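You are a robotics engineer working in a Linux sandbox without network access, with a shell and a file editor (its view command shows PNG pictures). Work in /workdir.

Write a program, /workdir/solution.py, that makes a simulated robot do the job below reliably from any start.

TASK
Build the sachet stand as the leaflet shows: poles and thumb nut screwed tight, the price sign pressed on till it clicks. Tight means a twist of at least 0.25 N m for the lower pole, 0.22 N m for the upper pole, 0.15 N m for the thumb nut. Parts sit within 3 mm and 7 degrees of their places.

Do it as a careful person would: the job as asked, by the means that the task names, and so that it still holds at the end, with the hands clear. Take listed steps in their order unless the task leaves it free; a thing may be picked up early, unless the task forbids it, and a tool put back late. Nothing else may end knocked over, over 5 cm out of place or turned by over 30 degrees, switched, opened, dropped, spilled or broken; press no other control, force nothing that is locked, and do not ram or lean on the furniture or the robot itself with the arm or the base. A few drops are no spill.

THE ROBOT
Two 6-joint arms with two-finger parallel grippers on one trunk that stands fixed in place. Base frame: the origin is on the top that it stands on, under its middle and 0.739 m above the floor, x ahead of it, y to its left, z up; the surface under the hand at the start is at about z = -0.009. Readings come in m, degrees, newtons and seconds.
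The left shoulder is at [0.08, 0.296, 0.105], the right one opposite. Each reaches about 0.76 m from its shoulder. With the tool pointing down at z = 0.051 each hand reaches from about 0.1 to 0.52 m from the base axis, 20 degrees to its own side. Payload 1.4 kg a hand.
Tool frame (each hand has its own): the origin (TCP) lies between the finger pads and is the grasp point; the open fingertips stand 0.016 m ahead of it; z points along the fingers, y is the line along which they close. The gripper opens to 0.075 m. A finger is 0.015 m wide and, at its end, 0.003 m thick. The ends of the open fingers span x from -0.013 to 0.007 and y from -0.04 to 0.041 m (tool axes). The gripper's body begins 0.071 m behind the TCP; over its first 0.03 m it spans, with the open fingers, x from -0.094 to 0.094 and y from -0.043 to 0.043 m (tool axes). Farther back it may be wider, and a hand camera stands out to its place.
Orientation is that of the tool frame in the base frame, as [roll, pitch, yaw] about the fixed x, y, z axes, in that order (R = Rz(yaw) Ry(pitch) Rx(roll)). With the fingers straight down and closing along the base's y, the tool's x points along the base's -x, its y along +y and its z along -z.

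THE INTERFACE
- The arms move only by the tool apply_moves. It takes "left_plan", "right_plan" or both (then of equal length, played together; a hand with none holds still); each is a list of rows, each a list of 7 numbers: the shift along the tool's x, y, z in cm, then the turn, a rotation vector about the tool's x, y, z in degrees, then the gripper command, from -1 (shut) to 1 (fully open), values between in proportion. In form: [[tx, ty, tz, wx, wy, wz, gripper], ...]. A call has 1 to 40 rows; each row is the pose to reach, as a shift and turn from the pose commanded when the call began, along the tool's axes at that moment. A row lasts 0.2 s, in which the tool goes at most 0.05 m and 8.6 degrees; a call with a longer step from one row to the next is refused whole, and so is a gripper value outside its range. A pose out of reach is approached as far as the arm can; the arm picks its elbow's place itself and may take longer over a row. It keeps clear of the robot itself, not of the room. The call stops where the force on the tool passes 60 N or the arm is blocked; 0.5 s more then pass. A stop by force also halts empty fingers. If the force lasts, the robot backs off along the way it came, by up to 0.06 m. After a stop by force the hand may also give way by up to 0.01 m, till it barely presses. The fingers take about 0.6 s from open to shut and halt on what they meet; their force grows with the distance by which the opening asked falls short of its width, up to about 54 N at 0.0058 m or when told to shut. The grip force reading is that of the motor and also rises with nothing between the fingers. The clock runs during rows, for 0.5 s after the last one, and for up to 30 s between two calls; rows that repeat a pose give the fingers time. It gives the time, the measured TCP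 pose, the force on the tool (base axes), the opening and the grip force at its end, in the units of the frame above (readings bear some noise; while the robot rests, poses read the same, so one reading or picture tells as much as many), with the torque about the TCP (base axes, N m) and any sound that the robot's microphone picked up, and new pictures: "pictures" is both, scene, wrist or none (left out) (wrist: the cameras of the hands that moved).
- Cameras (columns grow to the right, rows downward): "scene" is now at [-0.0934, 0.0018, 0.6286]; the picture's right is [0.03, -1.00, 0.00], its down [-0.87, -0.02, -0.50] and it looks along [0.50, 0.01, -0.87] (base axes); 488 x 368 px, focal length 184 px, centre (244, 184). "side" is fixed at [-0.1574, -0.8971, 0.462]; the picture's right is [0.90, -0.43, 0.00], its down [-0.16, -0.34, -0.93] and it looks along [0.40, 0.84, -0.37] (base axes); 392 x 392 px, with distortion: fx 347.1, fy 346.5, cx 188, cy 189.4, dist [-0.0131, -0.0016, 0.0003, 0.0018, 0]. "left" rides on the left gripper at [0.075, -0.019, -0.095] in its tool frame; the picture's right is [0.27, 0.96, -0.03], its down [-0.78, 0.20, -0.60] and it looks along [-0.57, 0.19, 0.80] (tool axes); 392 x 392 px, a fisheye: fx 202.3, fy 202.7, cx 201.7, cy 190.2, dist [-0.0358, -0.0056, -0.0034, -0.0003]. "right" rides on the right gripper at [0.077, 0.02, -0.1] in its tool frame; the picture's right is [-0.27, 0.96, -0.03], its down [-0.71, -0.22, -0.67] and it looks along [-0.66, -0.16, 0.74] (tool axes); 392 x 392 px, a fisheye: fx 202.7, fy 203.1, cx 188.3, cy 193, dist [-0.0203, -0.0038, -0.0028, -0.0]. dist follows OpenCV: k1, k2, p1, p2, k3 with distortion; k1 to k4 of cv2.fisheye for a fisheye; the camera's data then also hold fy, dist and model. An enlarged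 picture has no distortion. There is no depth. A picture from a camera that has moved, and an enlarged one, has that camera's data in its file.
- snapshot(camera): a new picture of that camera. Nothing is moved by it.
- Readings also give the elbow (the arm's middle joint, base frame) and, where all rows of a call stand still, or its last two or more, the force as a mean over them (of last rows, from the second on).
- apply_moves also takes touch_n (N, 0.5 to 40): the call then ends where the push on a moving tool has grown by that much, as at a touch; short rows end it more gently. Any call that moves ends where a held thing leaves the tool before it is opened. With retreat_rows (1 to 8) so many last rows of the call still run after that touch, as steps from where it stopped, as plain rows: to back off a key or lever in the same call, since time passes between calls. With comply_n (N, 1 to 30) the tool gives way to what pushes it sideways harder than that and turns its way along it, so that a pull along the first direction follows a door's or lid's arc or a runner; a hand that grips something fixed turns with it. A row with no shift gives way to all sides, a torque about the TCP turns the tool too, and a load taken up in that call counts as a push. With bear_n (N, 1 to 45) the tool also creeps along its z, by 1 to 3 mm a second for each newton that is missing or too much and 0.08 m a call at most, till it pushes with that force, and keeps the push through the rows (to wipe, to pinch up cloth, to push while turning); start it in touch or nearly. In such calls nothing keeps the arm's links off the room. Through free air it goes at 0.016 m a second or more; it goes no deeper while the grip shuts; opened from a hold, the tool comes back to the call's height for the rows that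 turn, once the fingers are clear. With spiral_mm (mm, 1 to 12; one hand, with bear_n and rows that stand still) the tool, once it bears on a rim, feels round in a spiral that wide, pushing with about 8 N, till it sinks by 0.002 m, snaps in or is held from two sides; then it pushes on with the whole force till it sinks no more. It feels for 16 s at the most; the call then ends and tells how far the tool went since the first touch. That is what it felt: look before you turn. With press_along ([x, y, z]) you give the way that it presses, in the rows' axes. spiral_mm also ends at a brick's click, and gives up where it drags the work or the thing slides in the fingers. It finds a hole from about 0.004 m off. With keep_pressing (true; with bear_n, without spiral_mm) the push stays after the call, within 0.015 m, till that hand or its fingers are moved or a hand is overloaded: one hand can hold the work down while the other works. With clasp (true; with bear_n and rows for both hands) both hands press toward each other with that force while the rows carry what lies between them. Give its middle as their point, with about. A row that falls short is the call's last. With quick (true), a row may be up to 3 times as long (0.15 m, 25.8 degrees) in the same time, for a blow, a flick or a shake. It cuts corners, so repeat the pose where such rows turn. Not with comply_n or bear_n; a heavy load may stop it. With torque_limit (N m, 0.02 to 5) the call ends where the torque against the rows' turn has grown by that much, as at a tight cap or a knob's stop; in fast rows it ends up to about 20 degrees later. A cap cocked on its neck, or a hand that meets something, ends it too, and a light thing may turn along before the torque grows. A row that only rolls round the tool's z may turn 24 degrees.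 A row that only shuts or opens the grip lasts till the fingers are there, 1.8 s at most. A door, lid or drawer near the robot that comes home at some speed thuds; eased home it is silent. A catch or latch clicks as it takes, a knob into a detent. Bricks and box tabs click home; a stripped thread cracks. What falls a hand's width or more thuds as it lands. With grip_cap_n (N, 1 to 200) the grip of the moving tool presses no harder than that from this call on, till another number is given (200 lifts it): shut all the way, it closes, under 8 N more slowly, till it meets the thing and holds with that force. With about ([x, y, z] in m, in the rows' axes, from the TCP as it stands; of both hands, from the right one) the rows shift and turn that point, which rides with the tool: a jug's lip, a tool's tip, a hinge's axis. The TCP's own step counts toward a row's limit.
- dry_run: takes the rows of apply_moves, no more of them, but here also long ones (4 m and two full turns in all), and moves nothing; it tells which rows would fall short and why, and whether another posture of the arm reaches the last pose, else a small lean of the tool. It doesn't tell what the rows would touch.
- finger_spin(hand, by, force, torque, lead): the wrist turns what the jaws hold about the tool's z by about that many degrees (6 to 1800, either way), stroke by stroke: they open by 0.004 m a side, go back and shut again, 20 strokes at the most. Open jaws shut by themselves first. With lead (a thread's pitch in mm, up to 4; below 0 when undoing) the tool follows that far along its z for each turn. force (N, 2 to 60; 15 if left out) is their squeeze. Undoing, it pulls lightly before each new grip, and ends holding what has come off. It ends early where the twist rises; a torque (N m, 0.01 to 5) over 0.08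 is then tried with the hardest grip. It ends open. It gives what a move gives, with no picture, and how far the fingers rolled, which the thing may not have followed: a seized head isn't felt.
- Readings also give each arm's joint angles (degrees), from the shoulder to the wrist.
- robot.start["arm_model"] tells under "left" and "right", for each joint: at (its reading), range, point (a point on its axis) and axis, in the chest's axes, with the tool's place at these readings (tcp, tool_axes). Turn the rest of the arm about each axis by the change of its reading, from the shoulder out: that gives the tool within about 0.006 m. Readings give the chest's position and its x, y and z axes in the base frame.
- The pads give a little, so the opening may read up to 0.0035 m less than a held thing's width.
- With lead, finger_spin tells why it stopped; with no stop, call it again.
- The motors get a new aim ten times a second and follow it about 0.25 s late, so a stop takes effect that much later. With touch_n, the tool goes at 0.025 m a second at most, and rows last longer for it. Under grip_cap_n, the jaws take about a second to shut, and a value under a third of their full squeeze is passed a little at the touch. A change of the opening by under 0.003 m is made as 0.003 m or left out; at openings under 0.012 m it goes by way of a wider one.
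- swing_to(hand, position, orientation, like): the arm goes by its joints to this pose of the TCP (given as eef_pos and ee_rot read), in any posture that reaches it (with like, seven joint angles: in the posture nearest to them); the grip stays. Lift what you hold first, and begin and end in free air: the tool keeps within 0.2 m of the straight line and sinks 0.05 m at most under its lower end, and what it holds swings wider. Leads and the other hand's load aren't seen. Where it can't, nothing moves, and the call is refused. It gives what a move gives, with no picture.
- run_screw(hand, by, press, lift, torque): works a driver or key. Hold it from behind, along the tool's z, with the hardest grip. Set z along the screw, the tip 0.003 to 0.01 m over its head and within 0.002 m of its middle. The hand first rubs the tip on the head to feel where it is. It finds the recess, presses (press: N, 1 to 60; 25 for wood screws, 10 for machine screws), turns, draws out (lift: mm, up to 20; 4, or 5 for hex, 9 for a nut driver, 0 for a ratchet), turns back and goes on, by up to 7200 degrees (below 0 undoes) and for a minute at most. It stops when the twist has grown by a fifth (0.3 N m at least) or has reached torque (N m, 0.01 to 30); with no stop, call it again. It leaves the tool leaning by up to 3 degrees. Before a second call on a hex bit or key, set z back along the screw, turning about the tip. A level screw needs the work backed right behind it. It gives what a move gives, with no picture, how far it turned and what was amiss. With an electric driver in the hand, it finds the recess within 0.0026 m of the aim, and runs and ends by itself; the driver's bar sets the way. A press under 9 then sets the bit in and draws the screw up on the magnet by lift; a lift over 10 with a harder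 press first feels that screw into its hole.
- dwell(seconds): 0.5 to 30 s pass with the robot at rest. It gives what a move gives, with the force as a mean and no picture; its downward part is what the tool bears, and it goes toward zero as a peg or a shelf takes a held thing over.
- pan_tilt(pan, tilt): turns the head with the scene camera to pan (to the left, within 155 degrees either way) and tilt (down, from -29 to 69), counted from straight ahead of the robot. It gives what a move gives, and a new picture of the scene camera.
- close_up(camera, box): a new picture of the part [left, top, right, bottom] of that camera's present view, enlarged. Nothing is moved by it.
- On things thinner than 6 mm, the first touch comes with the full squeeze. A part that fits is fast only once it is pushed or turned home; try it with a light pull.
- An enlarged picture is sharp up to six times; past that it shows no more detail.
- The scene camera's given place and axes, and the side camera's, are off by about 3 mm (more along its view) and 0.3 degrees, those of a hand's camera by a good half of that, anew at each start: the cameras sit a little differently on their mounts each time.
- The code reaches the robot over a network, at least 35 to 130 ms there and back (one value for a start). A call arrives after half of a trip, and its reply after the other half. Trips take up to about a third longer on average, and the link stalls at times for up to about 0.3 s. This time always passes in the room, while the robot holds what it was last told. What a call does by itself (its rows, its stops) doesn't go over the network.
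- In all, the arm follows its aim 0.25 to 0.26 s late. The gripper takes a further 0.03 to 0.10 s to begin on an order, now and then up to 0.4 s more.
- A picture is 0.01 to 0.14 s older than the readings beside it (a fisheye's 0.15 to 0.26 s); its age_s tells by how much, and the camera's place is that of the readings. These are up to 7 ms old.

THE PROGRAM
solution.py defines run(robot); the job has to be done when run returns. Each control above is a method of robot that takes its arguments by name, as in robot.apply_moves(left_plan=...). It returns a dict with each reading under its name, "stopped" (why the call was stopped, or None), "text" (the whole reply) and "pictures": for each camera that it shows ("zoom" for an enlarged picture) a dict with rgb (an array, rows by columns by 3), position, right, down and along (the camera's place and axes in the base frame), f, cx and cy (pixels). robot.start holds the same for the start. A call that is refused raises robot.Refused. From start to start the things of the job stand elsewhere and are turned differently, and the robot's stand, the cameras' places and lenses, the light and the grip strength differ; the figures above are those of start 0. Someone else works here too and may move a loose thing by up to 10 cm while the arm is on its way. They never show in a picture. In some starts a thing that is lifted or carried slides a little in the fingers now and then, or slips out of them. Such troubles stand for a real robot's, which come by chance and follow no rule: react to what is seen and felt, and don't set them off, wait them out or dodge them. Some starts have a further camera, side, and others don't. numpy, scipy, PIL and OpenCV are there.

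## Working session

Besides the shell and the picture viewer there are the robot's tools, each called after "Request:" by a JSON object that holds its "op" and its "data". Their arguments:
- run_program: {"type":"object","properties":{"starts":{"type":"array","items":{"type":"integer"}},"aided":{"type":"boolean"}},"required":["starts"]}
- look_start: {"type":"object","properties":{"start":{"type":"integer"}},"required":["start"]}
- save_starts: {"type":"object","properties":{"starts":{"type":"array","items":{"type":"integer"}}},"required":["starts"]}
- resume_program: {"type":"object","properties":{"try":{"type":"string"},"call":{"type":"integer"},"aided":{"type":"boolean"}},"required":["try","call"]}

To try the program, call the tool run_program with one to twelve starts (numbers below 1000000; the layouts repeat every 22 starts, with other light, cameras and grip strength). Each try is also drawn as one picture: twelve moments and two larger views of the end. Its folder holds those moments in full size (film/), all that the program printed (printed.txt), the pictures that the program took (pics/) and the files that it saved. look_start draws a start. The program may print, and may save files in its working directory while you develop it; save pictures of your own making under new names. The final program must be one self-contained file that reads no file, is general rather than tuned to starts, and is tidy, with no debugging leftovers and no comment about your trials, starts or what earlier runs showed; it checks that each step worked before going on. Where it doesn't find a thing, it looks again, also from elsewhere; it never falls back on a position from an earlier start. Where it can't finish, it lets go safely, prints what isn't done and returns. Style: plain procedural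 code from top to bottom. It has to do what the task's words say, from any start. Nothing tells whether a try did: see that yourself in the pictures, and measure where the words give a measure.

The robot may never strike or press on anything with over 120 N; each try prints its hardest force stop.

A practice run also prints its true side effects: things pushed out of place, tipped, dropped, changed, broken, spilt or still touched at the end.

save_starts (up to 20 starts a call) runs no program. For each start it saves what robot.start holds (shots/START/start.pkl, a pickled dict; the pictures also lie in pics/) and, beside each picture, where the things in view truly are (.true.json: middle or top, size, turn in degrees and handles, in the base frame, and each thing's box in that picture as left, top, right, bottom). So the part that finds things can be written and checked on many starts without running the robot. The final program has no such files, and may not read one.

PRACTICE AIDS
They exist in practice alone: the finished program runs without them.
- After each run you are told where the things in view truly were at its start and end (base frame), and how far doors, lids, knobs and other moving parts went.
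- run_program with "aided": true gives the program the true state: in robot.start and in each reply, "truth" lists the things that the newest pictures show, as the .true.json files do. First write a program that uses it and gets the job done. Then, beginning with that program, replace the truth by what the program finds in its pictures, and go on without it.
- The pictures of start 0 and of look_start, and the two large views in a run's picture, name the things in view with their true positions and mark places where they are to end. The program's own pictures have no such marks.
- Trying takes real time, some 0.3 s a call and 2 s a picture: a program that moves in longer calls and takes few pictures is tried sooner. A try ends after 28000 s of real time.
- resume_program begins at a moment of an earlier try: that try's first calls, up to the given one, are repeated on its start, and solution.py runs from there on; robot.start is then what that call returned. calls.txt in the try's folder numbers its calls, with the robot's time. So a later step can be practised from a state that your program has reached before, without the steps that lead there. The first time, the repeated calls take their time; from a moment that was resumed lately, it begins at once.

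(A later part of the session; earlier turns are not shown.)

```bash
cd /workdir && for s in 44 45 46 49 51 52 54 55; do echo -n "$s: "; grep -E "TWIST|TIGHT" runs/022_start$s/dbg.txt | awk '{if($2=="TIGHT")printf "T | "; else if($4=="False") printf "%s/%s ",$5,$7; else printf "."}'; echo; done | sed 's/0\././g' | cut -c1-330;  grep -E "apply|swing" runs/022_start47/dbg.txt | head -4 | cut -c1-200
```

```text
44: ..-.06/4.3 -.04/4.2 .....-.2/.7 T | ...-.02/4.2 .-.05/3.9 .-.07/3.3 -.04/3.0 ....-.05/1.5 T | .-.04/1.5 T | .T | .......................T | 
45: .......-.2/.6 T | -.04/5.1 -.08/5.0 .-.08/4.1 -.04/4.2 -.05/4.2 -.06/4.3 -.06/4.2 -.03/3.9 -.07/3.8 -.0/3.9 -.03/3.6 .-.09/3.2 .-.05/2.9 .-.02/2.3 T | .-.07/1.8 T | ..-.05/.8 T | .-.04/.3 T | ...T | ................T | 
46: ..-.08/4.0 .-.05/2.9 ...-.08/.7 T | .T | -.07/5.2 -.05/5.1 -.04/5.1 -.06/4.9 .-.04/4.3 ..-.03/3.1 -.02/3.0 -.04/3.1 .0/3.1 ......-.05/-.3 T | .T | -.05/7.9 -.07/7.4 -.09/7.2 -.03/7.1 -.08/7.0 -.06/7.0 -.04/7.0 -.11/6.9 .-.05/6.7 .-.08/6.2 .-.05/5.7 -.04/5.8 -.03/5.5 .-.07/5.1 ..-.05/4.3 ..-.05/3.5 -.08/3.5 .-.08/3.1 -.05/3.0
49: -.05/4.7 .....-.34/.8 T | -.06/4.4 .-.06/3.3 -.06/3.0 -.06/2.7 T | ..-.04/1.3 T | ...-.04/-.2 T | .-.05/-.7 T | .T | ..-.05/8.3 -.08/8.4 .-.09/8.0 -.1/7.9 ..-.05/7.3 -.08/7.2 -.05/6.9 -.04/7.4 ........-.07/4.4 ...-.04/3.4 -.08/3.3 -.05/3.3 .......T | 
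51: .....-.22/1.4 T | ........T | .T | .................T | 
52: .....-.12/1.3 T | .-.03/4.5 ..-.03/3.1 -.05/2.8 -.04/2.7 T | ....-.05/.6 T | .-.05/.1 T | .T | ........................01/-.4 T | 
54: .......T | ...-.03/3.8 -.05/3.1 -.03/3.2 -.04/3.2 -.03/3.1 .-.07/2.6 ..-.02/1.7 T | .-.06/1.2 T | .-.06/1.0 T | .T | .T | ....................T | 
55: ......-.11/.8 T | .........-.22/.3 T | .-.19/-.5 T | 
[1]    apply_moves {'left_plan': 12} t 3.0 [0.3709, 0.2163, 0.3328] F [-0.7, 1.1, -2.6] M [-0.03, 0.0, 0.04] w 0.0751 0.0
[2]    apply_moves {'right_plan': 11} t 5.8 [0.3823, -0.3002, 0.3334] F [-0.5, 0.0, -2.1] M [0.02, 0.05, -0.01] w 0.0751 0.0
[12]    swing_to {'hand': 'left', 'position': [0.37, 0.22, 0.33], 'orientation': [179.9, 40.3, 164.8]} t 33.4 [0.3704, 0.2166, 0.333] F [-0.2, 0.4, 0.8] M [0.02, -0.02, 0.0] w 0.0751 0.0
[13]    swing_to {'hand': 'right', 'position': [0.38, -0.3, 0.33], 'orientation': [-179.9, 40.5, 179.9]} t 34.2 [0.3823, -0.2998, 0.3333] F [0.0, 1.5, -0.3] M [0.03, 0.0, 0.0] w 0.0751 0.1
```

```bash
cd /workdir && for s in 020_start23 020_start24 020_start26 020_start29 020_start31 020_start32 022_start54 022_start51 022_start46; do echo "$s: "; grep -E "TWIST|TIGHT" runs/$s/dbg.txt | grep -B1 TIGHT | grep -v '^--' | sed -E 's/0\././g; s/ +/ /g' | paste - - | cut -c1-170; done
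```

```text
020_start23: 
[196] TWIST 7 .54 h .3 41	[206] TIGHT [.09 .12 .35 .5 .55] [1.0, -.2, 8.6]
[301] TWIST 11 .35 h -.6 31	[308] TIGHT [.13 .5 ] [4.2, .0, 12.4]
[886] TWIST 15 .23 h 1.5 23	[900] TIGHT [.11 .23 .23 .18 .2 .2 .21 .24 .36 .53] [2.2, -1.5, 9.1]
020_start24: 
[221] TWIST 7 .24 h .0 41	[237] TIGHT [.04 .15 .25 .33 .29 .34 .32 .4 .39 .43 .45] [-.5, -.8, 4.9]
[332] TWIST 10 .2 h -.5 33	[344] TIGHT [.16 .35 .32 .3 .34 .47 .48] [2.2, -2.3, 9.7]
020_start26: 
[209] TWIST 6 .52 h .7 41	[219] TIGHT [.07 .26 .35 .48 .71] [.4, -.4, 9.0]
[300] TWIST 9 .27 h -.4 29	[322] TIGHT [.08 .26 .27 .26 .26 .24 .28 .27 .27 .28 .3 .25 .29 .33 .35 .45 .51] [2.0, -.9, 1.2]
020_start29: 
[208] TWIST 7 .14 h -.6 41	[218] TIGHT [.07 .22 .35 .43 .49] [-.6, -.5, 4.6]
[300] TWIST 7 .22 h .4 31	[318] TIGHT [.15 .17 .24 .27 .26 .25 .21 .28 .24 .25 .24 .24 .54] [1.6, -2.2, 1.5]
[895] TWIST 16 .2 h .9 24	[902] TIGHT [.17 .26 .42] [-.2, -1.1, 8.8]
020_start31: 
[423] TWIST 7 .21 h -.1 41	[446] TIGHT [.04 .24 .34 .31 .28 .29 .25 .17 .19 .2 .25 .22 .32 .34 .35 .4 .43 .42] [.7, -.7, 5.8]
[532] TWIST 8 .17 h -.7 33	[555] TIGHT [.14 .21 .2 .15 .14 .21 .19 .2 .23 .25 .24 .23 .21 .35 .33 .35 .38 .41] [2.2, -.7, 9.7]
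[1033] TWIST 14 .19 h .1 27	[1055] TIGHT [.16 .11 .16 .14 .14 .16 .15 .17 .08 .11 .07 .14 .17 .2 .18 .19 .21 .2 ] [.8, -1.0, 8.9]
[1057] TWIST 15 .21 h -.4 27	[1064] TIGHT [.12 .35 .44] [2.0, -.4, 9.2]
020_start32: 
[233] TWIST 6 .2 h 1.0 41	[246] TIGHT [.07 .27 .24 .31 .35 .39 .45 .44] [.1, -.5, 9.0]
[344] TWIST 11 .18 h -.5 29	[353] TIGHT [.08 .24 .41 .43] [2.7, .8, 1.1]
[955] TWIST 25 .19 h -.0 23	[976] TIGHT [.15 .19 .22 .18 .2 .19 .08 .06 .14 .16 .17 .19 .26 .26 .32 .36 .42] [1.5, -.9, 9.9]
022_start54: 
[235] TWIST 6 True .23 h 1.3 41	[255] TIGHT [.1 .23 .29 .33 .32 .38 .43 .39 .41 .35 .4 .44] [.2, -.7, 7.1]
[357] TWIST 12 False -.02 h 1.7 29	[382] TIGHT [-.05 -.05 .05 .05 .03 .02 .07 .03 .05 .02 .01 .01 .02 .05 .06 .07 .04 .06] [2.1, -1.0, 1.3]
[386] TWIST 14 False -.06 h 1.2 29	[411] TIGHT [. .06 .05 .05 .04 .09 .04 .06 . .05 .07 .06 .08 .03 .06 .04 .08 .03] [1.5, 1.2, 14.0]
[416] TWIST 16 False -.06 h 1.0 29	[442] TIGHT [-.04 .06 .02 .05 .07 .1 .05 .05 .07 .09 .07 .08 .06 . .06 .06 .06 .05] [1.0, 1.2, 18.6]
[444] TWIST 17 True .02 h -.8 29	[470] TIGHT [-.02 .04 .01 .06 .08 .05 .03 .09 .05 .06 .06 .03 .12 .12 .09 .13 .07 .11] [1.3, .5, 18.8]
[472] TWIST 18 True .21 h -2.3 29	[489] TIGHT [-.1 .02 .24 .31 .34 .45 .37 .33 .41] [2.0, 1.0, 18.6]
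[1113] TWIST 19 True .24 h .5 23	[1135] TIGHT [.04 .18 .18 .21 .19 .2 .22 .22 .25 .2 .27 .3 .32 .38 .42] [2.4, -.9, 9.1]
022_start51: 
[229] TWIST 5 False -.22 h 1.4 41	[245] TIGHT [-.27 -.19 .03 . .23 .34 .43 .55] [-.3, -.7, 7.5]
[411] TWIST 7 True .19 h .9 31	[437] TIGHT [-.12 -.02 .06 .11 .18 .15 .15 .12 .15 .17 .2 .21 .23 .14 .19 .23 .21 .23] [1.5, -1.6, 8.6]
[440] TWIST 8 True .4 h .1 31	[454] TIGHT [-.24 -.06 -.02 .2 .27 .53] [3.1, -3.5, 16.6]
[1084] TWIST 16 True .28 h .6 24	[1091] TIGHT [.17 .32 .5 ] [-.9, -2.4, 9.8]
022_start46: 
[293] TWIST 8 False -.08 h .7 41	[317] TIGHT [-.05 -.02 .05 .06 .03 .03 .04 .03 .04 .06 .04 .06 .11 .05 .1 .08 .15 .12] [.8, -2.2, 7.9]
[320] TWIST 9 True .28 h .7 41	[338] TIGHT [-.14 -.03 .03 .08 .25 .38 .4 .41 .44 .47] [-1.0, .0, 12.1]
[479] TWIST 18 False -.05 h -.3 33	[504] TIGHT [-.05 .01 .08 .05 .01 .06 .05 .07 .05 .05 .07 .03 .06 .07 .06 .04 .07 .06] [1.5, -2.4, 1.0]
[507] TWIST 19 True .26 h -.4 33	[526] TIGHT [-.21 -.03 .19 .24 .3 .43 .27 .38 .33 .32 .43] [.5, -2.5, 14.5]
[1168] TWIST 32 False -.06 h 2.2 25	[1192] TIGHT [-.07 -.02 .02 .09 .02 .02 .06 .08 .06 .07 .06 .05 .06 .06 .01 .05 .03 .03] [1.1, -1.2, 9.2]
[1196] TWIST 34 False -.07 h 1.8 25	[1220] TIGHT [-.06 -.03 .05 .06 .05 .04 .05 .07 .09 .08 .04 .03 .06 .08 .07 .06 .06 .09] [-.4, -2.5, 13.0]
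[1226] TWIST 36 True .2 h 1.3 25	[1246] TIGHT [-.19 .01 .08 .16 .19 .15 .18 .18 .18 .2 .15 .15 .23 .25 .5 ] [-.1, -2.4, 18.5]
```

```bash
cd /workdir && ./dv 022_start50 398 600 'fit (left|right)|PLAN|OPTION.*True$|TRUTH|stopped|heard|STEP|STUD|DRY' 120 | sed -E 's/ deg .*//' | head -60
```

```text
[400] fit right upper pole sup .18 sh .74 sur 8 mm [2.7 .1 .8]
[401] TRUTH upper pole [.448,-.249,.004] yaw -116.0 tilt 90 [-.014,.023]
[411] OPTION upper pole .83 [.38 -.22 .01] -25 [-1. 0. 0.] False True
[413] fit right upper pole sup .76 sh 1.00 sur 2 mm [-1.3 .8 .9]
[413] STUD (np.float32(.07230223),np.float32(2.6716704))
[413] fit right upper pole sup .66 sh .90 sur 1 mm [-1.9 .3 2.3]
[413] PLAN upper pole 4.4 right -.5 [.35 -.3 -.01 1.]
[419] fit right upper pole sup .44 sh .86 sur 1 mm [-.4 .4 .3]
[421] fit right upper pole sup .37 sh 1.00 sur 0 mm [.1 -0. -.4]
[424] PLAN upper pole 3.9 right -.5 [.36 -.31 -.01 1.]
[427] fit right upper pole sup .40 sh .97 sur 0 mm [-.4 -.3 -.3]
[429] fit right upper pole sup .35 sh .98 sur 4 mm [.9 -.3 -1.9]
[432] PLAN upper pole 3.8 right -.5 [.33 -.29 -.01 1.]
[435] fit right upper pole sup .26 sh .76 sur 166 mm [12.4 1.2 .2]
[436] TRUTH upper pole [.455,-.238,.004] yaw -115.0 tilt 90 [-.011,.02]
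[446] OPTION upper pole .82 [.39 -.21 .01] -24 [-1. 0. 0.] False True
[448] fit right upper pole sup .80 sh .98 sur 1 mm [1.3 -.4 -.6]
[448] STUD (np.float32(.0),np.float32(2.4209695))
[448] fit right upper pole sup .67 sh .92 sur 0 mm [1.2 0. -1.1]
[448] PLAN upper pole none None drag
[448] PLAN drag upper pole 7.281661186927751 right [-0. -.07] [-.02 .03 -1.]
[451] fit right upper pole sup .50 sh .96 sur 2 mm [1.2 -.3 .7]
[455] TRUTH upper pole [.455,-.238,.004] yaw -115.0 tilt 90 [-.011,.02]
[465] OPTION upper pole .82 [.39 -.21 .01] -24 [-1. 0. 0.] False True
[467] fit right upper pole sup .81 sh .97 sur 1 mm [1.2 -.4 .1]
[467] STUD (np.float32(.0),np.float32(1.7613542))
[467] fit right upper pole sup .62 sh .97 sur 0 mm [1.3 -.2 .4]
[467] PLAN upper pole none None drag
[467] PLAN drag upper pole 7.281956591255869 right [-0. -.07] [-.54 -.1 -.84]
[470] fit right upper pole sup .43 sh .99 sur 0 mm [-.2 -.2 -.8]
[474] TRUTH upper pole [.456,-.238,.004] yaw -115.0 tilt 90 [-.012,.02]
[484] OPTION upper pole .81 [.39 -.21 .01] -24 [-1. 0. 0.] False True
[486] fit right upper pole sup .71 sh .97 sur 4 mm [-.2 .6 1.]
[486] STUD (np.float32(.0),np.float32(1.4830532))
[486] fit right upper pole sup .59 sh .97 sur 0 mm [-.7 .2 1.9]
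[486] PLAN upper pole none None make_room
[486] PLAN hook 4.7 right -1.0 [.18 -.16 -.01 1.]
[493] fit right hook sup .61 sh 1.00 sur 9 mm [-1.1 .2 -1.2]
[495] fit right hook sup .57 sh 1.00 sur 5 mm [.4 .5 .1]
[498] PLAN upper pole none None drag
[498] PLAN drag upper pole 7.281497441559275 right [-0. -.07] [.02 0. -1.]
[500] fit right upper pole sup .46 sh .90 sur 0 mm [.1 -.6 .5]
[504] TRUTH upper pole [.453,-.245,.004] yaw -115.0 tilt 90 [-.014,.023]
[514] OPTION upper pole .85 [.39 -.22 .01] -24 [-1. 0. 0.] False True
[516] fit right upper pole sup .78 sh 1.00 sur 2 mm [1.6 -.7 -.5]
[516] STUD (np.float32(.39002365),np.float32(5.233239))
[516] fit right upper pole sup .59 sh 1.00 sur 0 mm [1.4 -.2 -1.1]
[516] PLAN upper pole none None drag
[516] PLAN drag upper pole 7.293897247609612 right [-0. -.07] [.03 .07 -1.]
[519] fit right upper pole sup .38 sh .90 sur 2 mm [.9 -.4 .4]
[523] TRUTH upper pole [.454,-.242,.004] yaw -115.0 tilt 90 [-.014,.022]
[533] OPTION upper pole .83 [.39 -.22 .01] -24 [-1. 0. 0.] False True
[535] fit right upper pole sup .71 sh 1.00 sur 0 mm [-0. -.1 -.5]
[535] STUD (np.float32(10.062647),np.float32(2.516696))
[535] fit right upper pole sup .71 sh 1.00 sur 0 mm [-0. -.1 -.4]
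[535] PLAN upper pole 3.7 right .17 [.3 -.36 .01 0.]
[539] TRUTH hook arm [.165,.036,.005] yaw 169.0 tilt 0 [-.009,.019]
[539] TRUTH hook arm [.204,-.039,.005] yaw 69.0 tilt 0 [-.009,.019]
[539] TRUTH hook arm [.442,-.327,.172] yaw 73.0 tilt 9 [.152,.192]
[539] TRUTH hook arm [.179,.149,.005] yaw 54.0 tilt 0 [-.009,.019]
```

```bash
cd /workdir && ./dv 022_start53 616 800 'fit (left|right)|PLAN|OPTION.*True$|TRUTH|stopped|heard|STEP|STUD|DRY' 120 | sed -E 's/ deg .*//' | head -50
```

```text
[617] STEP upper pole False
[618] TRUTH upper pole [.448,-.104,.006] yaw -6.0 tilt 90 [-.008,.02]
[640] fit left upper pole sup .74 sh 1.00 sur 1 mm [1.2 -2. -.9]
[640] fit left upper pole sup .51 sh 1.00 sur 44 mm [14.4 -23.1 1.5]
[640] fit left upper pole sup .69 sh .70 sur 22 mm [-5.6 8.8 2.2]
[640] fit left upper pole sup .39 sh .74 sur 10 mm [-12.3 -5.7 4.3]
[640] fit left upper pole sup .53 sh 1.00 sur 9 mm [-2.2 -9.2 -1.8]
[640] fit left upper pole sup .37 sh .94 sur 3 mm [2.7 2.9 5.2]
[640] fit left upper pole sup .53 sh 1.00 sur 4 mm [.7 -3.6 4.3]
[640] fit left upper pole sup .35 sh 1.00 sur 18 mm [7.5 -7.4 4.8]
[640] fit left upper pole sup .42 sh .96 sur 11 mm [5.7 -9.4 4.1]
[640] fit left upper pole sup .49 sh 1.00 sur 44 mm [1.6 -15.2 -18.]
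[640] fit left upper pole sup .65 sh .24 sur 12 mm [14.3 1.5 5.5]
[640] fit left upper pole sup .35 sh .96 sur 12 mm [-5.1 4.8 6.5]
[640] fit left upper pole sup .53 sh .95 sur 19 mm [-7.7 -1.2 -.4]
[640] OPTION upper pole .67 [.41 -.52 .01] -73 [-1. 0. 0.] False True
[650] fit right upper pole sup .27 sh 1.00 sur 6 mm [3.5 .2 -5.9]
[650] STUD (np.float32(.0),np.float32(3.5643218))
[650] fit right upper pole sup .28 sh 1.00 sur 2 mm [4.2 -.2 -2.4]
[650] PLAN upper pole 4.5 right -.5 [.34 -.22 -0. 1.]
[656] TRUTH upper pole [.448,-.104,.006] yaw -6.0 tilt 90 [-.008,.02]
[676] OPTION upper pole .48 [.41 -.52 .01] -97 [-1. 0. 0.] False True
[678] fit right upper pole sup .39 sh 1.00 sur 23 mm [-5.3 -5.4 4.]
[678] STUD (np.float32(4.4275265),np.float32(.8822612))
[678] fit right upper pole sup .22 sh 1.00 sur 6 mm [2.6 -.6 -.5]
[678] PLAN upper pole 3.9 right .17 [.29 .07 .01 0.]
[684] fit right upper pole sup .19 sh 1.00 sur 7 mm [3.6 -5. -3.3]
[685] TRUTH upper pole [.448,-.104,.006] yaw -6.0 tilt 90 [-.008,.02]
[707] fit right upper pole sup .48 sh .64 sur 1 mm [-.2 .1 .4]
[707] fit right upper pole sup .42 sh 1.00 sur 1 mm [-2.2 .1 1.8]
[707] fit right upper pole sup .44 sh 1.00 sur 11 mm [-6.5 4.6 3.]
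[707] fit right upper pole sup .50 sh 1.00 sur 18 mm [-9.1 2. 4.2]
[707] fit right upper pole sup .42 sh .54 sur 15 mm [-3.1 1. 2.1]
[707] fit right upper pole sup .47 sh .86 sur 3 mm [-.9 .1 -.9]
[707] fit right upper pole sup .43 sh 1.00 sur 10 mm [-8.3 1.3 -5.5]
[707] fit right upper pole sup .45 sh 1.00 sur 28 mm [-11.7 5.4 8.6]
[707] fit right upper pole sup .38 sh 1.00 sur 7 mm [-1.4 4.6 5.8]
[707] fit right upper pole sup .39 sh 1.00 sur 42 mm [-21.1 3.8 -3.7]
[707] fit right upper pole sup .33 sh 1.00 sur 7 mm [-3.6 -4. -5.9]
[707] fit right upper pole sup .41 sh 1.00 sur 6 mm [.2 -1. -8.7]
[707] fit right upper pole sup .47 sh 1.00 sur 10 mm [-1. -.1 .6]
[707] OPTION upper pole .55 [.42 -.51 .01] -57 [-1. 0. 0.] False True
[717] fit right upper pole sup .14 sh 1.00 sur 132 mm [-5.3 -14.1 -7.9]
[717] STUD (np.float32(.040431865),np.float32(6.768251))
[717] fit right upper pole sup .18 sh 1.00 sur 12 mm [-7.7 -10.1 -3.2]
[717] PLAN upper pole 4.5 right -.57 [.35 -.23 -0. 1.]
[720] DRY right hand would fall short: row 6 (row 6: joint 6 at its end (1 is at the shoulder); short by .011 m and 115.
[722] TRUTH upper pole [.448,-.104,.006] yaw -6.0 tilt 90 [-.008,.02]
[744] fit right upper pole sup .44 sh 1.00 sur 2 mm [-.8 1.9 2.7]
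[744] fit right upper pole sup .44 sh 1.00 sur 12 mm [4.9 2. 6.8]
```

```bash
cd /workdir && wc src/* && cat src/f_motion.py
```

```text
    20    119    726 src/a_head.py
   158   1008   7299 src/b_geometry.py
   161    779   6467 src/c_estimate.py
   285   1989  15440 src/d_vision.py
   272   1952  14081 src/f_motion.py
   349   2503  19601 src/g_find.py
   376   2462  18373 src/g_handling.py
   512   2723  21619 src/h_steps.py
  2133  13535 103606 total


# ---------------------------------------------------------------- moving

def beads(link, start, end, radius, count):
    return [(link, *point, radius) for point in np.linspace(start, end, count)]


def finger_beads():
    rows = [(13, -3, 2, 3), (8, -8, 3, 3), (2, -13, 4, 3.2), (-6, -19, 4, 4), (-16, -26, 4, 5.5), (-28, -35, 4, 7.5), (-44, -50, 4, 10),
            (-60, -72, 5, 11)]
    return np.array([(x, radius * 0.7 - 0.6, z, radius) for z, back, count, radius in rows for x in np.linspace(7 - radius, back, count)]) * MM


FINGER_BEADS = finger_beads()
ARM_BEADS = np.array(
    beads(1, (0, 0, 70), (0, 0, 264), 55, 5) + beads(2, (30, 0, 45), (245, 0, 60), 52, 6) + beads(3, (0, 0, -40), (0, 0, -74), 44, 2)
    + beads(3, (35, 0, -70), (60, 0, -70), 40, 2) + beads(5, (-44, 0, -170), (-44, 0, -105), 35, 4)
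    + beads(5, (0, 0, -125), (60, 0, -118), 16, 4) + beads(5, (88, -18, -110), (88, 18, -110), 23, 2)
    + [bead for x in (-81, -56, -30, -4) for bead in beads(5, (x, -31, -83), (x, 31, -83), 16, 4)])
OPEN_HAND = [(5, body) for body in hand_solids(75, 3)]
MAST = [(np.eye(4), disc(50, 0, 100), 1), (shift(0, 0, 0.1) @ turn("y", -14), disc(30, 0, 600), 1)]


def things(spared):
    """What stands on and round the table, as (pose, body, growth)."""
    return [(where(W.table) @ T, body, 1) for T, body in W.scenery + W.clutter] + [
        (where(part), body, size()) for part in W.parts for body in part.kind.bodies
        if part.found and not any(part is other for other in spared)]


def obstacles(arm, spared, parked=False):
    """Everything that this arm must not touch; the other arm is taken where it is, or else as parked."""
    bodies = things([*spared] + [part for part in W.parts if part.parent is arm])
    other = other_arm(arm)
    links = link_poses(other.base.pose, parking(other) if parked else true_joints(other, other.q))
    return bodies + [(links[k], body, 1) for k, body in ARM_SOLIDS + OPEN_HAND]


def distance_to(bodies, points):
    """How far each point is from the nearest of the bodies; 0.2 m at the most."""
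    flat = points.reshape(-1, 3).T.astype(np.float32, order="C")
    nearest, low, high = np.full(flat.shape[1], 0.2, np.float32), flat.min(1), flat.max(1)
    for T, body, growth in bodies:
        middle = T[:3, 3] + T[:3, :3] @ body.middle * growth
        if norm(middle - middle.clip(low, high)) < norm(body.half) + 0.12:
            x, y, z = np.abs(np.float32(T[:3, :3].T) @ (flat - np.float32(middle)[:, None]))
            x, y, z = (value - float(half * growth) for value, half in zip((np.sqrt(x * x + y * y), 0, z) if body.turned else (x, y, z), body.half))
            outside = np.sqrt(np.maximum(x, 0) ** 2 + np.maximum(y, 0) ** 2 + np.maximum(z, 0) ** 2)
            nearest = np.minimum(nearest, outside + np.minimum(np.maximum(np.maximum(x, y), z), 0))
    return nearest.reshape(points.shape[:-1])


def clearance(arm, q, bodies, opening=None, load=True):
    """For each set of true joint angles, the least distance to the bodies, to the table and to the robot itself."""
    links = link_poses(arm.base.pose, np.atleast_2d(q))
    finger = FINGER_BEADS + [0, (arm.opening if opening is None else opening) / 2, 0, 0]
    hand = [finger, finger * [1, -1, 1, 1]]
    for part in W.parts:
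        if part.parent is arm and load:
            points = carry(scaled(part.pose), part.kind.corners[::max(3, len(part.kind.corners) // 24) | 1])
            hand.append(np.c_[points, np.zeros(len(points))])
    groups = [(k, ARM_BEADS[ARM_BEADS[:, 0] == k, 1:] * MM) for k in (1, 2, 3, 5)] + [(5, np.vstack(hand))]
    points = np.concatenate([carry(links[k], group[:, :3]) for k, group in groups], axis=1)
    radii, wrist = np.concatenate([group[:, 3] for _, group in groups]), (ARM_BEADS[:, 0] < 3).sum()
    own = distance_to(MAST, points)
    own[:, -1] = np.minimum(own[:, -1], (inverse(links[0]) @ links[4])[:, 0, 3] - 0.04)  # the wrist stays ahead of the shoulder's axis
    for k, body in ARM_SOLIDS[:3]:
        own[:, wrist:] = np.minimum(own[:, wrist:], distance_to([(np.eye(4), body, 1)], carry(inverse(links[k]), points[:, wrist:])))
    return [(distance - radii).min(1) for distance in (distance_to(bodies, points), points[..., 2] - W.table.pose[2, 3], own)]


def other_arm(arm):
    return W.arms[arm is W.arms[0]]


def true_joints(arm, q):
    return q + joint_errors(arm, q) @ W.x


def read_joints(arm, q):
    """What the motors read when the joints truly stand at q."""
    return q - joint_errors(arm, q) @ W.x


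def order(control, **arguments):
    """Run one of the robot's controls and take in its readings."""
    W.reply = getattr(W.robot, control)(**arguments)
    for sound in re.findall(r"\b(click|snap|pop)\b", W.reply["text"].partition("heard")[2].partition("\n")[0]):
        W.clicked = sound != "pop"
    for arm in W.arms:
        note_joints(arm, joints_for(arm.nominal, read_pose(W.reply, arm.name)))
        arm.opening = W.reply[arm.name + "_grip_width"]
    return W.reply


def send(arm, aims, **options):
    """Command the tool through these poses, one a row where a row can go so far. False if the robot stopped on the way."""
    aims = list(aims)
    while aims:
        rows, row = [], np.zeros(6)
        while aims and len(rows) < 40 and norm(row[3:]) < 140 * DEG:
            step = gap(np.eye(4), inverse(arm.aim) @ aims[0]) - row
            excess = max(1, norm(step[:3]) / 0.045, norm(step[3:]) / (8 * DEG))
            row, aims = row + step / excess, aims if excess > 1 else aims[1:]
            rows.append([*(row[:3] * 100).tolist(), *(row[3:] / DEG).tolist(), arm.grip])
        reply = order("apply_moves", **{arm.name + "_plan": rows}, **options)
        arm.aim, arm.gripped = arm.aim @ nudged(np.eye(4), row), arm.grip
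        if reply["stopped"] or "out of reach" in reply["text"]:
            short = norm((read_pose(reply, arm.name) - arm.aim)[:3, 3]) > 0.02
            relax(arm)
            if reply["stopped"] or short:
                return False
    return True


def between(arm, start, end, stride, swivel):
    """Joint angles from start (left out) to end, such that the tool goes so far (m, degrees) at most from one to the next."""
    tools = link_poses(arm.nominal, np.linspace(start, end, 13))[5]
    steps = np.array([gap(A, B) for A, B in zip(tools, tools[1:])])
    count = 12 * max(norm(steps[:, :3], axis=1).max() / stride, norm(steps[:, 3:], axis=1).max() / (swivel * DEG))
    return np.linspace(start, end, int(max(count, np.abs(end - start).max() / (1.5 * swivel))) + 2)[1:]


def follow(arm, path, rest=1, free=True, **options):
    """Lead the motors along a path of joint angles, aiming as far ahead of it as their friction holds them back."""
    start = last = arm.q
    lead, sense, aims = joints_for(arm.nominal, arm.aim) - start, np.zeros(6), []
    for q in path:
        going, (back, forth) = np.abs(q - last) > 0.08, friction(arm, q)
        sense, last = np.where(going, np.sign(q - last), sense), np.where(going, q, last)
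        lead = np.where(going, np.where(sense > 0, forth, back), lead)
        aims.append(np.clip(q + lead, *JOINT_RANGE))
    if not send(arm, link_poses(arm.nominal, np.array(aims + aims[-1:] * rest))[5], **options):
        return False
    short = np.clip(path[-1] - arm.q, -0.4, 0.4)
    if free and rest and not options and norm(W.reply[arm.name + "_contact_force"]) < 6:
        arm.drag = np.clip(arm.drag + np.array([sense < 0, sense > 0]) * short * 0.5, -0.7, 0.7)
    return True


def raised(arm, q, rise, back=0):
    """Joint angles that lift the tool from q and draw it back along its fingers."""
    return joints_for(arm.nominal, shift(0, 0, rise) @ link_poses(arm.nominal, q)[5] @ shift(0, 0, -back))


def route(arm, goal):
    """Stops for the true joint angles on a way to the goal that keeps clear of everything, or None."""
    ends, bodies = np.array([true_joints(arm, arm.q), goal]), obstacles(arm, ())
    tight, places = np.array(clearance(arm, ends, bodies)) - 1.5 * MM, link_poses(arm.nominal, ends)[5][:, :3, 3]

    def clear(start, end):
        path = between(arm, start, end, 0.02, 8)
        away = norm(link_poses(arm.nominal, path)[5][:, None, :3, 3] - places, axis=2)
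        wanted = (np.minimum(tight[:, None], 12 * MM) + 0.15 * np.maximum(away - 0.04, 0)).min(2)
        wanted[2] = min(tight[2].min(), 15 * MM)
        return (clearance(arm, path, bodies) >= np.minimum(wanted, 22 * MM)).all()

    trees = [[[q]] for q in ends]
    ideas, stops = [detours(arm, tree) for tree in trees], list(ends) if clear(*ends) else None
    for side in [0, 1] * 300:
        if stops:
            break
        way, q = next(ideas[side])
        q = np.clip(q, *(JOINT_RANGE + [[3], [-3]] + W.x[arm.offset]))
        if not np.isnan(q).any() and clear(way[-1], q):
            trees[side].append(way + [q])
            nearest = sorted(trees[1 - side], key=lambda other: norm((other[-1] - q)[:5]))[:4]
            stops = next(((way + [q] + other[::-1])[::1 - 2 * side] for other in nearest if clear(q, other[-1])), None)
    for k in range(len(stops or ()) - 2, 0, -1):
        if clear(stops[k - 1], stops[k + 1]):
            del stops[k]
    return stops and stops[1:]


def travel(arm, goal, rest=3):
    """Bring the arm through free air to these true joint angles."""
    stops = route(arm, goal)
    if stops is None:
        return False
    stops = [read_joints(arm, stop) for stop in stops]
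    return follow(arm, np.vstack([between(arm, a, b, 0.032, 5) for a, b in zip([arm.q] + stops, stops)]), rest)


def parking(arm):
    """Joint angles that fold the arm out of the other's way."""
    return np.array([-12.0, -25, 85, 80, 0, 0])


def viewpoints(arm, places, worth, height):
    """Free postures with the tool above a height, best first, and which of the places the hand's camera faces from each."""
    q = W.random.uniform([-110, -20, 60, 20, -45, -110], [60, 40, 125, 85, 45, 110], (5000, 6)) * [arm.side, 1, 1, 1, 1, 1]
    tools = link_poses(arm.base.pose, q)[5]
    eyes = tools @ arm.camera.pose
    seen = carry(inverse(eyes), places)
    distance = norm(seen, axis=2)
    good = (seen[..., 2] > 0.7 * distance) & (seen[..., 1] < -0.05 * distance) & (distance < 0.42)
    keep = np.argsort(-worth(good, eyes) * (tools[:, 2, 3] > height), kind="stable")[:300]
    keep = keep[np.min(clearance(arm, q[keep], obstacles(arm, ())), axis=0) > 0.055]
    return q[keep], good[keep]


def calibrate(arm, views):
    """Look at the coloured parts from very different postures, which shows the errors of the arm and of its camera."""
    parts = [part for part in W.parts if part.found and part.kind.colour in PAINTS]
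    places, done = np.array([where(part)[:3, 3] for part in parts]).reshape(-1, 3), [true_joints(arm, arm.q)]
    q, good = viewpoints(arm, places, lambda good, _: np.minimum(good.sum(1), 4), 0.1)
    worth = np.minimum(good.sum(1), 4)
    for _ in range(min(3 * views, len(q))):
        best = np.argmax(worth * np.min([norm((q - other) * [1, 2, 1, 1, 1.5, 0.6], axis=1) for other in done], axis=0))
        worth[best] = 0
        if len(done) <= views and travel(arm, q[best]):
            done.append(q[best])
            distance = norm(places - where(arm.camera)[:3, 3], axis=1)
            for k in sorted(np.flatnonzero(good[best]), key=lambda k: (parts[k].name == "hook", distance[k]))[:4]:
                look(arm.camera, parts[k], draws=8 * (len(done) < 4))


def friction(arm, q):
    """By how many degrees each joint trails its aim at q, going backward and going forward."""
    reach = 0.79 * np.sin(q[1] * DEG) + 0.5 * np.sin((q[1] + q[2] - 14) * DEG)
    hand = 0.13 * np.sin((180 - q[1] - q[2] - q[3]) * DEG)
    band = [0.3, 0.3 + 0.9 * abs(reach + hand), 0.95, 0.5 + 5.5 * abs(hand), 0.62 + 0.7 * abs(np.sin(q[4] * DEG)), 0.52]
    return np.outer([-1, 1], band) - [0, 0.05, 0.15, 0, 0, 0] + arm.drag


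def relax(arm):
    """Command the pose that the tool has got to, so that it presses on nothing."""
    pose = read_pose(W.reply, arm.name)
    if "now the measured" not in W.reply["text"]:
        with contextlib.suppress(W.robot.Refused):
            order("swing_to", hand=arm.name, position=W.reply[arm.name + "_eef_pos"], orientation=W.reply[arm.name + "_ee_rot"])
    arm.aim = pose


def park(arm):
    return np.abs(true_joints(arm, arm.q) - parking(arm)).max() < 3 or travel(arm, parking(arm), 0)


def allowed(arm, tool):
    """Whether the robot lets the tool go to a true pose near its own body; a pose that it refuses is barred from then on."""
    q = joints_for(arm.base.pose, tool)
    if min(clearance(arm, q, obstacles(arm, W.parts))[::2]) > 0.04:
        return True
    folded = read_joints(arm, q) + [-arm.side, -1, 2, 2, 0, 0]
    steps = [gap(np.eye(4), inverse(arm.aim) @ T) for T in link_poses(arm.nominal, np.linspace(arm.q, folded, 7))[5]]
    rows = [[*(step[:3] * 100).tolist(), *(step[3:] / DEG).tolist(), arm.grip] for step in steps[1:]]
    try:
        answer = W.robot.dry_run(**{arm.name + "_plan": rows})["text"]
    except W.robot.Refused:
        return True
    if "last pose" in answer and "body" in answer:
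        arm.barred.append(q)
        return False
    return True


def lookout(arm, choice):
    """Joint angles that leave the head a good view of the table; the two choices hide different spots."""
    return np.array([[-15.0 if arm.side > 0 else 0.0, 0, 60, 80, 0, 0], [12.0 * arm.side, -30, 85, 80, 0, 0]][choice])


def detours(arm, ways):
    """Ideas for leading one of these ways on by a stop: first straight up or back from their start, then at random."""
    start = ways[0][0]
    for way in (0.04, 0), (0, 0.06), (0.1, 0), (0.05, 0.09), (0.2, 0):
        yield ways[0], raised(arm, start, *way)
    while True:
        way = ways[W.random.integers(len(ways))]
        yield way, way[-1] - [0, 22, 0, 0, 0, 0]
        yield way, way[-1] * [1, 0, 0, 0, 0, 1] + W.random.uniform([0, -35, 55, 30, 0, 0], [0, 10, 110, 85, 0, 0])
        yield way, way[-1] + W.random.normal(0, [8, 8, 10, 15, 15, 25]) * W.random.uniform(0.3, 2)
```

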